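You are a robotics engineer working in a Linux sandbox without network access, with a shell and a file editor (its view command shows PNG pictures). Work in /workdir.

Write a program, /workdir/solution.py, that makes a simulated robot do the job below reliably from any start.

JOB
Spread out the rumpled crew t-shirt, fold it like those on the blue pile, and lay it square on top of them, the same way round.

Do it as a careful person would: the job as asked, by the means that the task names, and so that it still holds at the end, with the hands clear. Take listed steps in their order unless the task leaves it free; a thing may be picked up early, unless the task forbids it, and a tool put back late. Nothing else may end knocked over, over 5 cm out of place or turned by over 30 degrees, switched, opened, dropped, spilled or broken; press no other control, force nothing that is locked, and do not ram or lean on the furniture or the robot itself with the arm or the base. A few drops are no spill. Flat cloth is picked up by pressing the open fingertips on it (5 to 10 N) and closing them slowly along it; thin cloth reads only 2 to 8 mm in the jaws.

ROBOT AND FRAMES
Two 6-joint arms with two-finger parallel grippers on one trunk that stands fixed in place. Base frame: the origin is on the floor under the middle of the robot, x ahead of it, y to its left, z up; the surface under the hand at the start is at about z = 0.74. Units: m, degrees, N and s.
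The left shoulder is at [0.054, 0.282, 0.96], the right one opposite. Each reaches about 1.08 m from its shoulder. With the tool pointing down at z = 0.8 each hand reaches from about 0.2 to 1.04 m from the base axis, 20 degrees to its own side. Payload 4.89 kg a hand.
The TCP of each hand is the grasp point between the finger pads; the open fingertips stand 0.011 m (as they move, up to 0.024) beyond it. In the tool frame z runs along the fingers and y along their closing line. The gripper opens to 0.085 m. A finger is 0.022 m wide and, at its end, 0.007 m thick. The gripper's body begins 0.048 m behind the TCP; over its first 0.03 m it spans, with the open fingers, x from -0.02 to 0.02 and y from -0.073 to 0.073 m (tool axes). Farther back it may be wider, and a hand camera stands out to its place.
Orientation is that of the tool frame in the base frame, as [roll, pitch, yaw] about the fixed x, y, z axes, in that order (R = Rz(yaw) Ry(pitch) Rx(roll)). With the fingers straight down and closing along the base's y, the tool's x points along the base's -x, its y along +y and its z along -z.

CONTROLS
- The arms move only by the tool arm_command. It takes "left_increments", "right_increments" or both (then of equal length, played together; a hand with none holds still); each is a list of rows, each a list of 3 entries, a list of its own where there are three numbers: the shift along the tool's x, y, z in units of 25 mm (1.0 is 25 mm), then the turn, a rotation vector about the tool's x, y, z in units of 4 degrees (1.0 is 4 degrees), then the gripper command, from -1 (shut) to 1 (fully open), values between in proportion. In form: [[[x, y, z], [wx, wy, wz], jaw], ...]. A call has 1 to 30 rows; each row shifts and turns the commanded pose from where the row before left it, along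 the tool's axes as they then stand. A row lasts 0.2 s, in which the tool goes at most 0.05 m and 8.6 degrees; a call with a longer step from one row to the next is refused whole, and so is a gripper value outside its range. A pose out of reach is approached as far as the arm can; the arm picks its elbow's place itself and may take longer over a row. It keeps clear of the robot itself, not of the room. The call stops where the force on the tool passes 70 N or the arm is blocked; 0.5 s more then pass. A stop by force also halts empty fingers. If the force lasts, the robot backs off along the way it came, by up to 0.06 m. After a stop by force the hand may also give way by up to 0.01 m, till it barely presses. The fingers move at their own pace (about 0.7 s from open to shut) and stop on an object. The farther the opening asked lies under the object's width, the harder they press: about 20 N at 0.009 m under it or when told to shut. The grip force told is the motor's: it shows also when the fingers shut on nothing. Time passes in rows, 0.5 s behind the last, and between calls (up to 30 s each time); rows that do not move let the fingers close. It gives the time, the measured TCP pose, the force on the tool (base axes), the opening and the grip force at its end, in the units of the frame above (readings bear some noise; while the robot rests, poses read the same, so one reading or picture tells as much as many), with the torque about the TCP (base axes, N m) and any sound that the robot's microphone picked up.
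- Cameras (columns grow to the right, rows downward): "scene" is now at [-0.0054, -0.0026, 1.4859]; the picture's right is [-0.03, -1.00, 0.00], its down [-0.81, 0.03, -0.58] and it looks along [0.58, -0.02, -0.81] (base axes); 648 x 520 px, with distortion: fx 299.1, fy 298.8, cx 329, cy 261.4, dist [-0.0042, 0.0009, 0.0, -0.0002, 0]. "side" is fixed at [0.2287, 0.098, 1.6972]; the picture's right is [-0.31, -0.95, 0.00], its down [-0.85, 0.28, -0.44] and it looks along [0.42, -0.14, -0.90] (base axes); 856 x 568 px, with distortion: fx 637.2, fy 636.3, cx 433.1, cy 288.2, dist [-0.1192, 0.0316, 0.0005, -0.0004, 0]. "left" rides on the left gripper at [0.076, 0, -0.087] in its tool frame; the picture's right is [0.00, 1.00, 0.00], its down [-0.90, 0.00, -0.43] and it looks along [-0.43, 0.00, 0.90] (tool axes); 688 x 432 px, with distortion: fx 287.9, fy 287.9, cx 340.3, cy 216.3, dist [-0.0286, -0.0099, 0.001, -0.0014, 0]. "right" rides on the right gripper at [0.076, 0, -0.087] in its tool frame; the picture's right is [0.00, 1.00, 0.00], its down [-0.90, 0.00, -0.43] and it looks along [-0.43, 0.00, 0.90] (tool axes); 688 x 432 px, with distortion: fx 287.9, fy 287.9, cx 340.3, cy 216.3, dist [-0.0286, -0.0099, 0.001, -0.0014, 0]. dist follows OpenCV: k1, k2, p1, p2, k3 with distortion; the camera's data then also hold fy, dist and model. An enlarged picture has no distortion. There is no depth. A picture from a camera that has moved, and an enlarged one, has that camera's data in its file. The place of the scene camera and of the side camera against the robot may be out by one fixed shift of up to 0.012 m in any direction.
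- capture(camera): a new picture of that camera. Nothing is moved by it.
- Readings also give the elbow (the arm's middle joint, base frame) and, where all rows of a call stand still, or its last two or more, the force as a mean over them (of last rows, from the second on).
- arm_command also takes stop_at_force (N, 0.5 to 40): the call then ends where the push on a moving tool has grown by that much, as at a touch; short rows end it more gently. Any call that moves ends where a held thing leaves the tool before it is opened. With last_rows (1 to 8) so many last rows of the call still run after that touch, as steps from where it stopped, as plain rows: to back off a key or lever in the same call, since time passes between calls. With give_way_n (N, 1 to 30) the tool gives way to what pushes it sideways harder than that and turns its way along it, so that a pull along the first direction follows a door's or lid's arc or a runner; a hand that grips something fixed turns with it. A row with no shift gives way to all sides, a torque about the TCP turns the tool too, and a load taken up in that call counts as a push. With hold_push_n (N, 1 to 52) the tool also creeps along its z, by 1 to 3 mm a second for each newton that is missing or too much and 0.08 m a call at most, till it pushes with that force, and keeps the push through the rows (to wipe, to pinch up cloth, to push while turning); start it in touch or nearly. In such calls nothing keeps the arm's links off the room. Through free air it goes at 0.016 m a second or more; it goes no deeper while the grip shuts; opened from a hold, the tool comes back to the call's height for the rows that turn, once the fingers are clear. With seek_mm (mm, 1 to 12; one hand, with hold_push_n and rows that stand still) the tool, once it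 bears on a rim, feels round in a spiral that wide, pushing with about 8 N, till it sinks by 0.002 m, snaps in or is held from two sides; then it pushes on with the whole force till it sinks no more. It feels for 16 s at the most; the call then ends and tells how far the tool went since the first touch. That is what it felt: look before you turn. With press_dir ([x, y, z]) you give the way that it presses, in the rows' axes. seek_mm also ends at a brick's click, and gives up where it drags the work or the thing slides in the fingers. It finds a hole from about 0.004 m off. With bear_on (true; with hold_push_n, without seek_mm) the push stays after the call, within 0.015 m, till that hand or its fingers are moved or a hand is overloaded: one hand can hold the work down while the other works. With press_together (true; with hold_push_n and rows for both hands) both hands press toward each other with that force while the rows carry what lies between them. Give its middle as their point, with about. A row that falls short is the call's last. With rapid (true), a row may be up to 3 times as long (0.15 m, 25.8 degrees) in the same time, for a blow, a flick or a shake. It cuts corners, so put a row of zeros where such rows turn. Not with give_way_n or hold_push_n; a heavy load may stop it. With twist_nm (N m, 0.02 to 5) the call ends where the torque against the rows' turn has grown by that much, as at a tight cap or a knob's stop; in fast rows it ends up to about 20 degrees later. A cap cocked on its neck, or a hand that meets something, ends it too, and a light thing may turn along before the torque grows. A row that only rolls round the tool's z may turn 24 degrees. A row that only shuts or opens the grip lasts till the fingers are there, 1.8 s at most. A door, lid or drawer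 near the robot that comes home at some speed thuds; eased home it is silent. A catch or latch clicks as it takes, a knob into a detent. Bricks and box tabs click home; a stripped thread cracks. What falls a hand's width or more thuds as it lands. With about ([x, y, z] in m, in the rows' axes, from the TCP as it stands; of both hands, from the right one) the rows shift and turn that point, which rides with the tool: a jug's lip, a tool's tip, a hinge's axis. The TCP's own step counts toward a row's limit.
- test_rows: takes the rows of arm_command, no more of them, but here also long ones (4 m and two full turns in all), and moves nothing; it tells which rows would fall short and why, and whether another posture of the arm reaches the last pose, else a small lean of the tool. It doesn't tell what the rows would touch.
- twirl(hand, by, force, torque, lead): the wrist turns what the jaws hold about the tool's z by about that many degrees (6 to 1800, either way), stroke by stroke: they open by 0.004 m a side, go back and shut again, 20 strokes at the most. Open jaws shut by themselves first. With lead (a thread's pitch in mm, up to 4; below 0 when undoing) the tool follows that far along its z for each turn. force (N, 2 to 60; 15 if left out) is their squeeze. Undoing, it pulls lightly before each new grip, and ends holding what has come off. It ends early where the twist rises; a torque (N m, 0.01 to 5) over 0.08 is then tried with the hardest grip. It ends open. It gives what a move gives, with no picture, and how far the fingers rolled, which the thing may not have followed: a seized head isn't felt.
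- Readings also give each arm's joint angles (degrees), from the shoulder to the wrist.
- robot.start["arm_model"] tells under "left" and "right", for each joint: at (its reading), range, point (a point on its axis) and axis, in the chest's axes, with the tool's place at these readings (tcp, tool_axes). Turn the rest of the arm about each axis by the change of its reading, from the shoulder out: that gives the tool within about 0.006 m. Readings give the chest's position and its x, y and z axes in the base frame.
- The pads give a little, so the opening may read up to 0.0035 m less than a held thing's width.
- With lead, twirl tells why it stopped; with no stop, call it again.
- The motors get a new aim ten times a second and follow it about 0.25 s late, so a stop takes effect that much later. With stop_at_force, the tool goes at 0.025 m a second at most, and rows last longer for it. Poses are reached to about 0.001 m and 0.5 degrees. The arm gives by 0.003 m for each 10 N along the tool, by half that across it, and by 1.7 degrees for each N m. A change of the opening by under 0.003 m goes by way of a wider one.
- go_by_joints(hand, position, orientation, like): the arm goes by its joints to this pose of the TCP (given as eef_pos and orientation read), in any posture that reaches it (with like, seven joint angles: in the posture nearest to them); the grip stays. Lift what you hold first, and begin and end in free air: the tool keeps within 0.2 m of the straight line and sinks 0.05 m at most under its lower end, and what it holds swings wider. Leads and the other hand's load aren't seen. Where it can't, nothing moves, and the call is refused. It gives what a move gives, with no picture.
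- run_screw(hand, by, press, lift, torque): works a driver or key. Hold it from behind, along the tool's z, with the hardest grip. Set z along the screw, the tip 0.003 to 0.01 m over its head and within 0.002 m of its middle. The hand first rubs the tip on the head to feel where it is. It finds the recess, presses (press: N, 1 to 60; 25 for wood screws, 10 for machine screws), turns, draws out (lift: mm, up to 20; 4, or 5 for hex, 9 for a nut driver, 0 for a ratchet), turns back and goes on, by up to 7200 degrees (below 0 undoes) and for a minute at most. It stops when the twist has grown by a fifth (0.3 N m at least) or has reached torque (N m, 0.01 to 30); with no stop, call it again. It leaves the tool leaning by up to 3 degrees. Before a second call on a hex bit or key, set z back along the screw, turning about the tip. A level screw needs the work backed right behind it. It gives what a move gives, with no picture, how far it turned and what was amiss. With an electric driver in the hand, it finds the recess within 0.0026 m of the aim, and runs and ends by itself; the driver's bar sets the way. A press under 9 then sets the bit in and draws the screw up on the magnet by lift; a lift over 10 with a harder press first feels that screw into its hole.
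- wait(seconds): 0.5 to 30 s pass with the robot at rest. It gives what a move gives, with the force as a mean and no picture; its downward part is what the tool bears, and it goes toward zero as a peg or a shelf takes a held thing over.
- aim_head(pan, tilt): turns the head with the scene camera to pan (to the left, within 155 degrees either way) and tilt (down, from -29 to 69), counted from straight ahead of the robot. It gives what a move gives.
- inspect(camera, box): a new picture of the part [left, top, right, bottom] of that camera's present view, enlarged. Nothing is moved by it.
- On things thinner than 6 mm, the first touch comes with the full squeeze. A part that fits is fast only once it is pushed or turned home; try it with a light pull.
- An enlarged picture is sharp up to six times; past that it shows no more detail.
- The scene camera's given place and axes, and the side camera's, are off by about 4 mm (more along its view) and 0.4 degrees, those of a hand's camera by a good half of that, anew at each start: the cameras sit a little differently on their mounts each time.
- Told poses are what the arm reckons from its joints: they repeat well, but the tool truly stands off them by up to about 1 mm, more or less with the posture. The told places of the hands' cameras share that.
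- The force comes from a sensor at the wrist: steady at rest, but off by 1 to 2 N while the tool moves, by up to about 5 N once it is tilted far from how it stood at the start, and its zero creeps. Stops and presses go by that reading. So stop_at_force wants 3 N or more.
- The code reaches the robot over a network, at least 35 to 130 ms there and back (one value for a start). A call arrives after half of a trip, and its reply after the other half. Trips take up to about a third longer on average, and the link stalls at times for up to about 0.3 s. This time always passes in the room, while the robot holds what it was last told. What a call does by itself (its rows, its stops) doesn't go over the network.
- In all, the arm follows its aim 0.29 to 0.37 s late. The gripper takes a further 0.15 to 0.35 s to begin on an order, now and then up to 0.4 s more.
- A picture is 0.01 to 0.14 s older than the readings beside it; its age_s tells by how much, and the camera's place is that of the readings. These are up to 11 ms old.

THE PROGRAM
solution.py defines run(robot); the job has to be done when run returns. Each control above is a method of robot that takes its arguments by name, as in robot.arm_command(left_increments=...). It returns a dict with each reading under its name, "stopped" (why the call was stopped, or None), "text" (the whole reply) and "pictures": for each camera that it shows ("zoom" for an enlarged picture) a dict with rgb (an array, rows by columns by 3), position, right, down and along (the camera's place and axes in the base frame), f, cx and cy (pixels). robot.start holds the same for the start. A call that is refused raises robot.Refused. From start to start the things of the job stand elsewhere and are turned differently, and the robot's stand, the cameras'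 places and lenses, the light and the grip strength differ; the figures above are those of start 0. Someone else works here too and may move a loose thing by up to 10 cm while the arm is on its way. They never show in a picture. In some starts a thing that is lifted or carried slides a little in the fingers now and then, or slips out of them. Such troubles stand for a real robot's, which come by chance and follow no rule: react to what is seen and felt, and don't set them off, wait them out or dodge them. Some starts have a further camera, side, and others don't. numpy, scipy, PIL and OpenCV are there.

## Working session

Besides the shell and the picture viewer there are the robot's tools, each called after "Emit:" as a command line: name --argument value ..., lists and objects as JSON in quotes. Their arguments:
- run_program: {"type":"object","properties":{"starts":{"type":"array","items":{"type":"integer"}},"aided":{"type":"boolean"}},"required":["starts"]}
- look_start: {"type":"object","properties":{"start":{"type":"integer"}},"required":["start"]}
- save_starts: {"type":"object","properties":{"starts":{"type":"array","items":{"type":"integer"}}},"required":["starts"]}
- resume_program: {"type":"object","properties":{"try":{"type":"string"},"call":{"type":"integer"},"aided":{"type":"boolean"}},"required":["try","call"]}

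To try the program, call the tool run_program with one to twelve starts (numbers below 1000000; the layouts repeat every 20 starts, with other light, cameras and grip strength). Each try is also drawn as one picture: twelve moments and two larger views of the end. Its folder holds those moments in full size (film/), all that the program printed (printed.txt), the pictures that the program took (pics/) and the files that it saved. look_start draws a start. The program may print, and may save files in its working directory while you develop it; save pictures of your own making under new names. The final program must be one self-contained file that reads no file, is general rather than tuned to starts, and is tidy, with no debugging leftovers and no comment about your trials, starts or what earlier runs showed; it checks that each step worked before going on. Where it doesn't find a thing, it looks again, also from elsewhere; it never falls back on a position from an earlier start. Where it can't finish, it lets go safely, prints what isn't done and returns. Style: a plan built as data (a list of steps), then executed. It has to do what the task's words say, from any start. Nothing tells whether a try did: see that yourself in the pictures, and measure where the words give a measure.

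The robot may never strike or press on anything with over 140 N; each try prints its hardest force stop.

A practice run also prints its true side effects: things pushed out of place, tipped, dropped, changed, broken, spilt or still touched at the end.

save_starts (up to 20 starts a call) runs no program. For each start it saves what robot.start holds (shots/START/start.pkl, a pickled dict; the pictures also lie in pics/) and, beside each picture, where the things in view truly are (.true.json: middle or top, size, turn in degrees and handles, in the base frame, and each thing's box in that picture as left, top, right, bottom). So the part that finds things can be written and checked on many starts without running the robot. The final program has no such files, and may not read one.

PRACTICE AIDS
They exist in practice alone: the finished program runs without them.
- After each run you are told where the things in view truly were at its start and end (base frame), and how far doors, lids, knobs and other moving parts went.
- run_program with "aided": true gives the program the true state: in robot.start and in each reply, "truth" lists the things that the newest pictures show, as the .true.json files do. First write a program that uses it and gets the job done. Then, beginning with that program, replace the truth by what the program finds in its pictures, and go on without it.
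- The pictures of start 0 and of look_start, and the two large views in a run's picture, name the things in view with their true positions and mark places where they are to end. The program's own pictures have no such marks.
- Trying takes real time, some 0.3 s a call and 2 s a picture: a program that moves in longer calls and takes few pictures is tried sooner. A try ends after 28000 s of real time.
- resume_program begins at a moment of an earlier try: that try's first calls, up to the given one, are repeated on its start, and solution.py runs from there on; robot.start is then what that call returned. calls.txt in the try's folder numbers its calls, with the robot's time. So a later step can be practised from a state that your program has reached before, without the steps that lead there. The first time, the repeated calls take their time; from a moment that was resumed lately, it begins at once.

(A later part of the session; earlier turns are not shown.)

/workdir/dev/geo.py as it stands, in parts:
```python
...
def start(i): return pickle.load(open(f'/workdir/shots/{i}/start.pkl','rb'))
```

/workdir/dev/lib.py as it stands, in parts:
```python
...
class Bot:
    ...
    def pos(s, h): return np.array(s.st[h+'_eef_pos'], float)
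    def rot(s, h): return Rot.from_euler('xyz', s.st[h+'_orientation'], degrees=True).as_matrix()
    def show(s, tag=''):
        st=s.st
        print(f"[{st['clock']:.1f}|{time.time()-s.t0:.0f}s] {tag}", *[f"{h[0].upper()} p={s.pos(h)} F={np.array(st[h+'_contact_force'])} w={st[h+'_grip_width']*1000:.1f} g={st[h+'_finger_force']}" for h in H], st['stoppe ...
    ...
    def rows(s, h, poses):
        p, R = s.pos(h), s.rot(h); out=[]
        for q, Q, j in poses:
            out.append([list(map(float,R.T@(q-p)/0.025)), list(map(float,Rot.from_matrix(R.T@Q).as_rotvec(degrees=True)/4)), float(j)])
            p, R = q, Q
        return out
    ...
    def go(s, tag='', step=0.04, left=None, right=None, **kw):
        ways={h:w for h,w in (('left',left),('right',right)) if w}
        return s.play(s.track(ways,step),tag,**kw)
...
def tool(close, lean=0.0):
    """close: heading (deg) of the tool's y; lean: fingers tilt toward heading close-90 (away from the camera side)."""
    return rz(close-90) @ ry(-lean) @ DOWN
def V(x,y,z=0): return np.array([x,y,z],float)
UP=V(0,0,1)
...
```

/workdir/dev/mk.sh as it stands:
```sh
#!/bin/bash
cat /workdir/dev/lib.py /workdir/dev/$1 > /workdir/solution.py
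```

View /workdir/v/b.png

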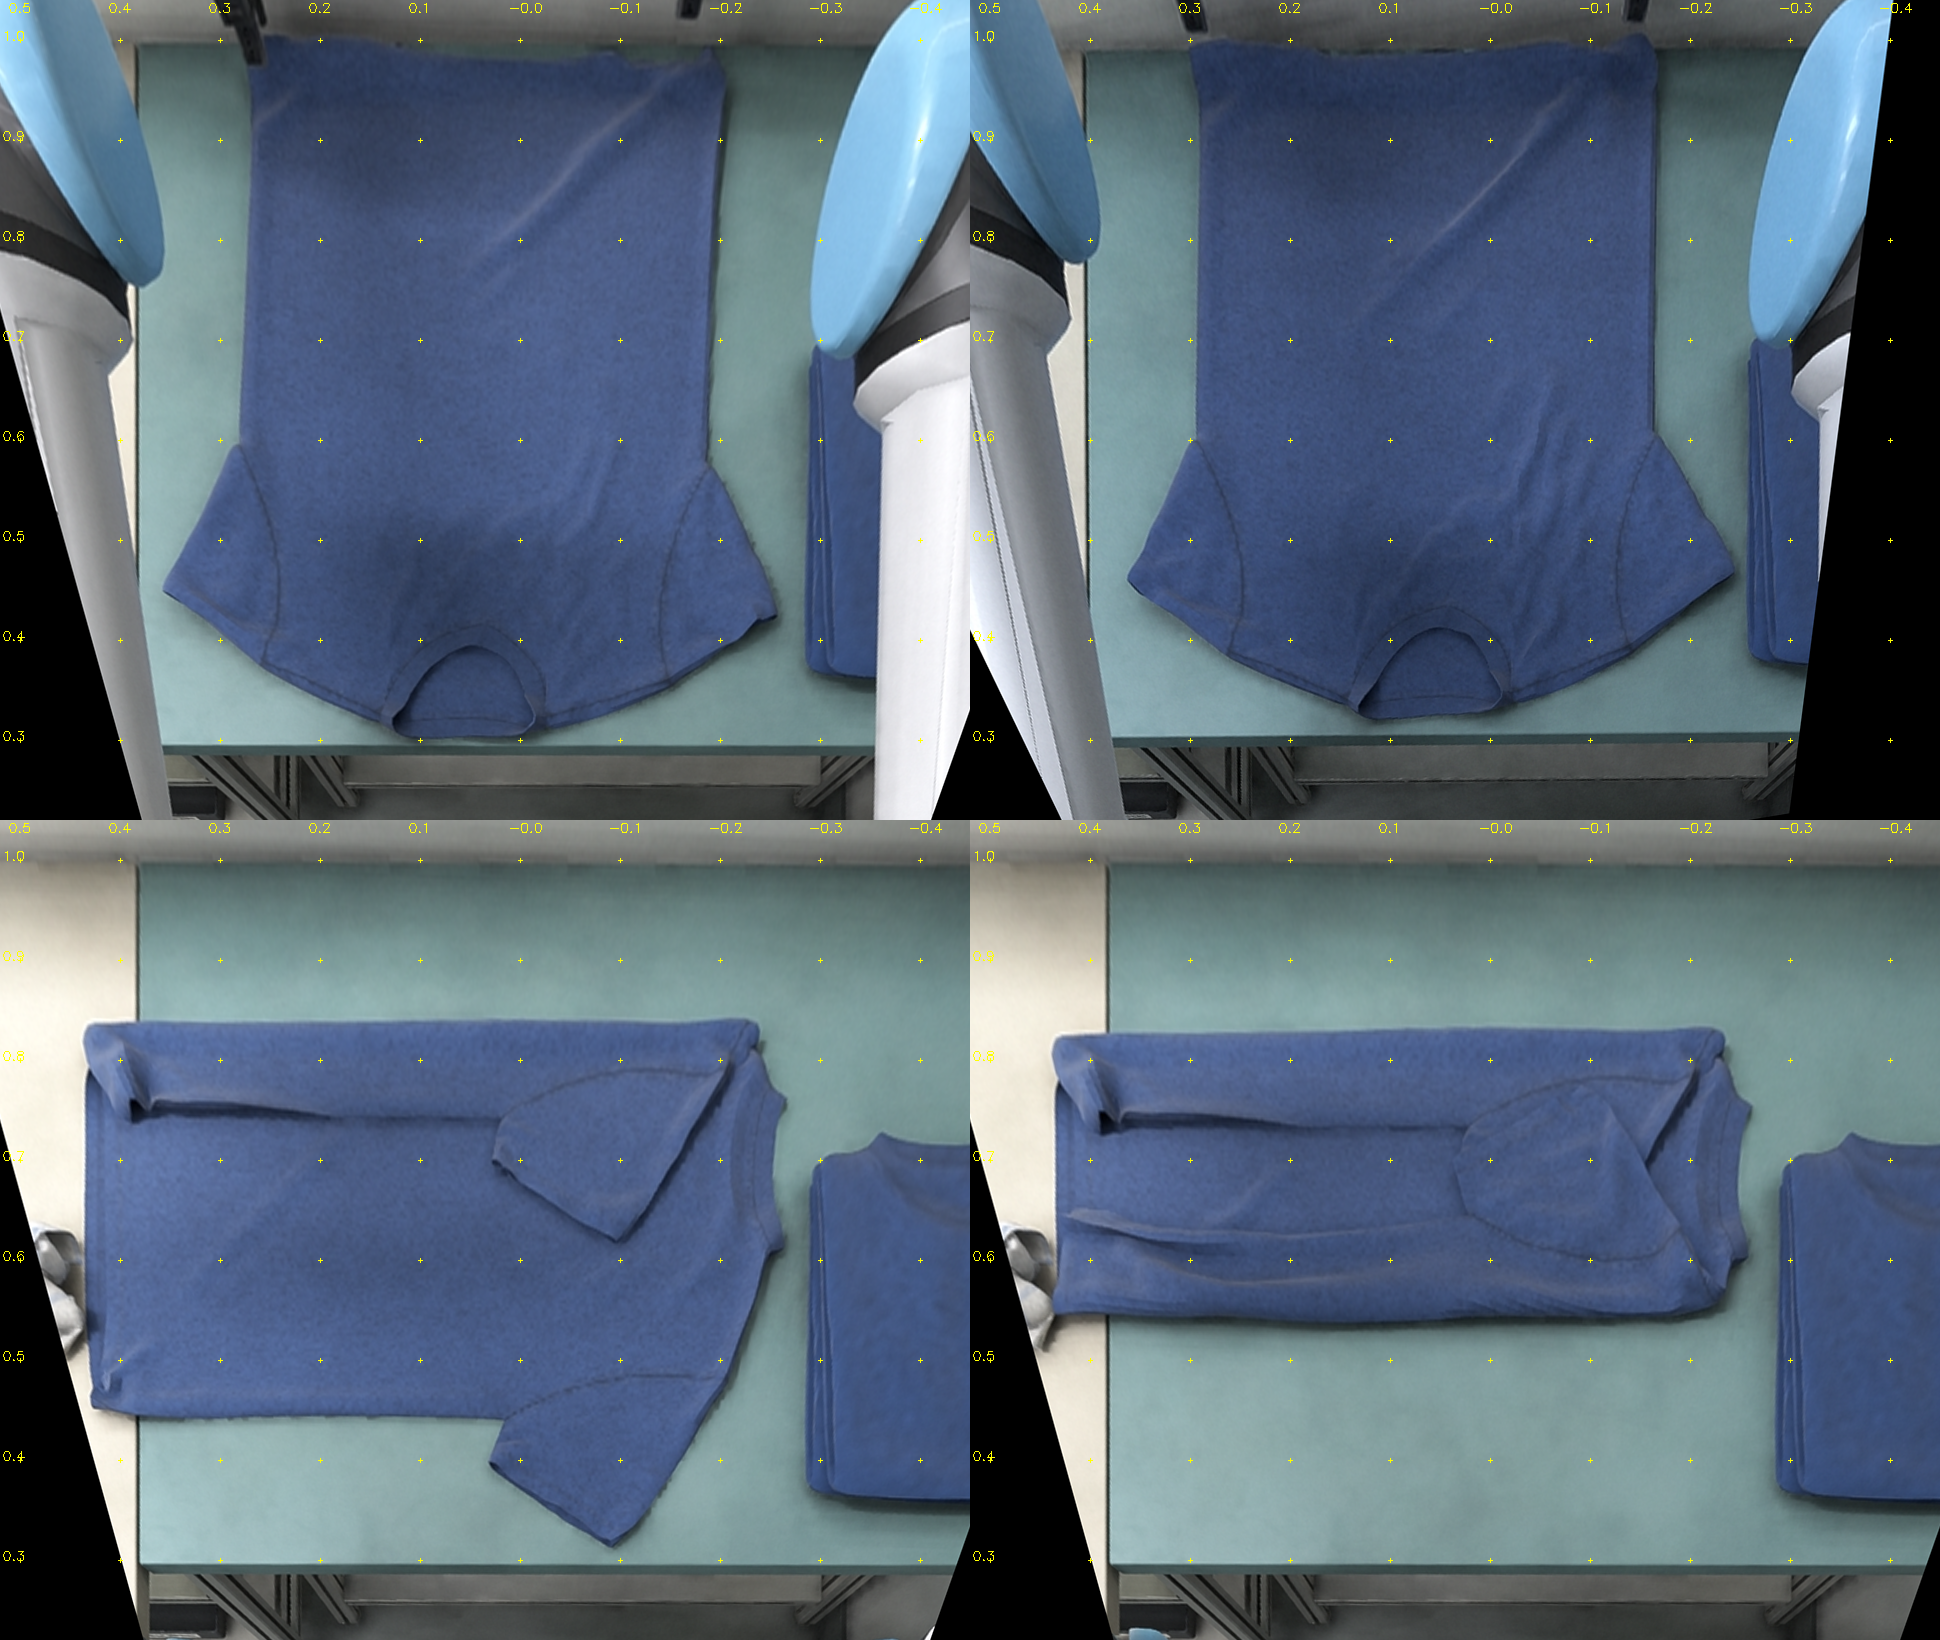

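```bash
cd /workdir/dev; cat > e10.py <<'E'
def proj(cam,P):
    d=np.asarray(P,float)-np.asarray(cam['position']); z=d@np.asarray(cam['along'])
    return np.array([cam['f']*(d@np.asarray(cam['right']))/z+cam['cx'],cam['f']*(d@np.asarray(cam['down']))/z+cam['cy']])
def run(robot):
    b=Bot(robot); b.show('start'); out={'truth':robot.start['truth']}
    P={'left':V(0.62,0.42,1.10),'right':V(0.60,-0.36,1.10)}
    b.go('park',**{h:[(P[h],tool(90),-1)] for h in H})
    rep=robot.aim_head(pan=-5,tilt=52); print(rep.keys())
    cam=robot.capture(camera='scene')['pictures']['scene']; out['full']=cam
    t=robot.start['truth']; t=t['things'] if isinstance(t,dict) else t
    pl=[x for x in t if x['name'].startswith('folded')][0]['centre']; dx,dy=pl[0]-0.532,pl[1]+0.419
    uv=np.array([proj(cam,V(x+dx,y+dy,0.74)) for x in (0.27,1.03) for y in (-0.62,0.52)])
    box=[int(max(0,uv[:,0].min())),int(uv[:,1].min()),int(min(648,uv[:,0].max())),int(uv[:,1].max())]
    out['zoom']=robot.inspect(camera='scene',box=box)['pictures']['zoom']; print(box,out['zoom']['rgb'].shape,out['zoom'].keys())
    eye=np.array(cam['position']); out['tips']=[]
    for x,y in ((0.47,0.25),(0.80,0.25)):
        W={}
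        for h,s in (('left',1),('right',-1)):
            p=V(x,s*y,0.88); d=p-eye
            az=np.degrees(np.arctan2(d[1],d[0])); el=np.degrees(np.arctan2(-d[2],np.hypot(*d[:2])))
            W[h]=[(p,tool(az+90,-max(0,el-35)),-1)]
        b.go('cal',**W)
        for h in H:
            c=proj(cam,b.pos(h)+0.02*b.rot(h)[:,2])
            z=robot.inspect(camera='scene',box=[int(c[0]-40),int(c[1]-32),int(c[0]+40),int(c[1]+32)])['pictures']['zoom']
            out['tips'].append((b.pos(h),b.rot(h),z))
    p=V(pl[0],pl[1]+0.06,0.88)
    b.go('over',right=[(p,tool(90))])
    b.st=robot.arm_command(right_increments=b.rows('right',[(p-UP*0.02*k,tool(90),-1) for k in range(1,7)]),stop_at_force=4); b.show('touch')
    pickle.dump(out,open('cal.pkl','wb'))
    b.go('up',right=[(p,)])
E
./mk.sh e10.py
```

```text
(no output)
```

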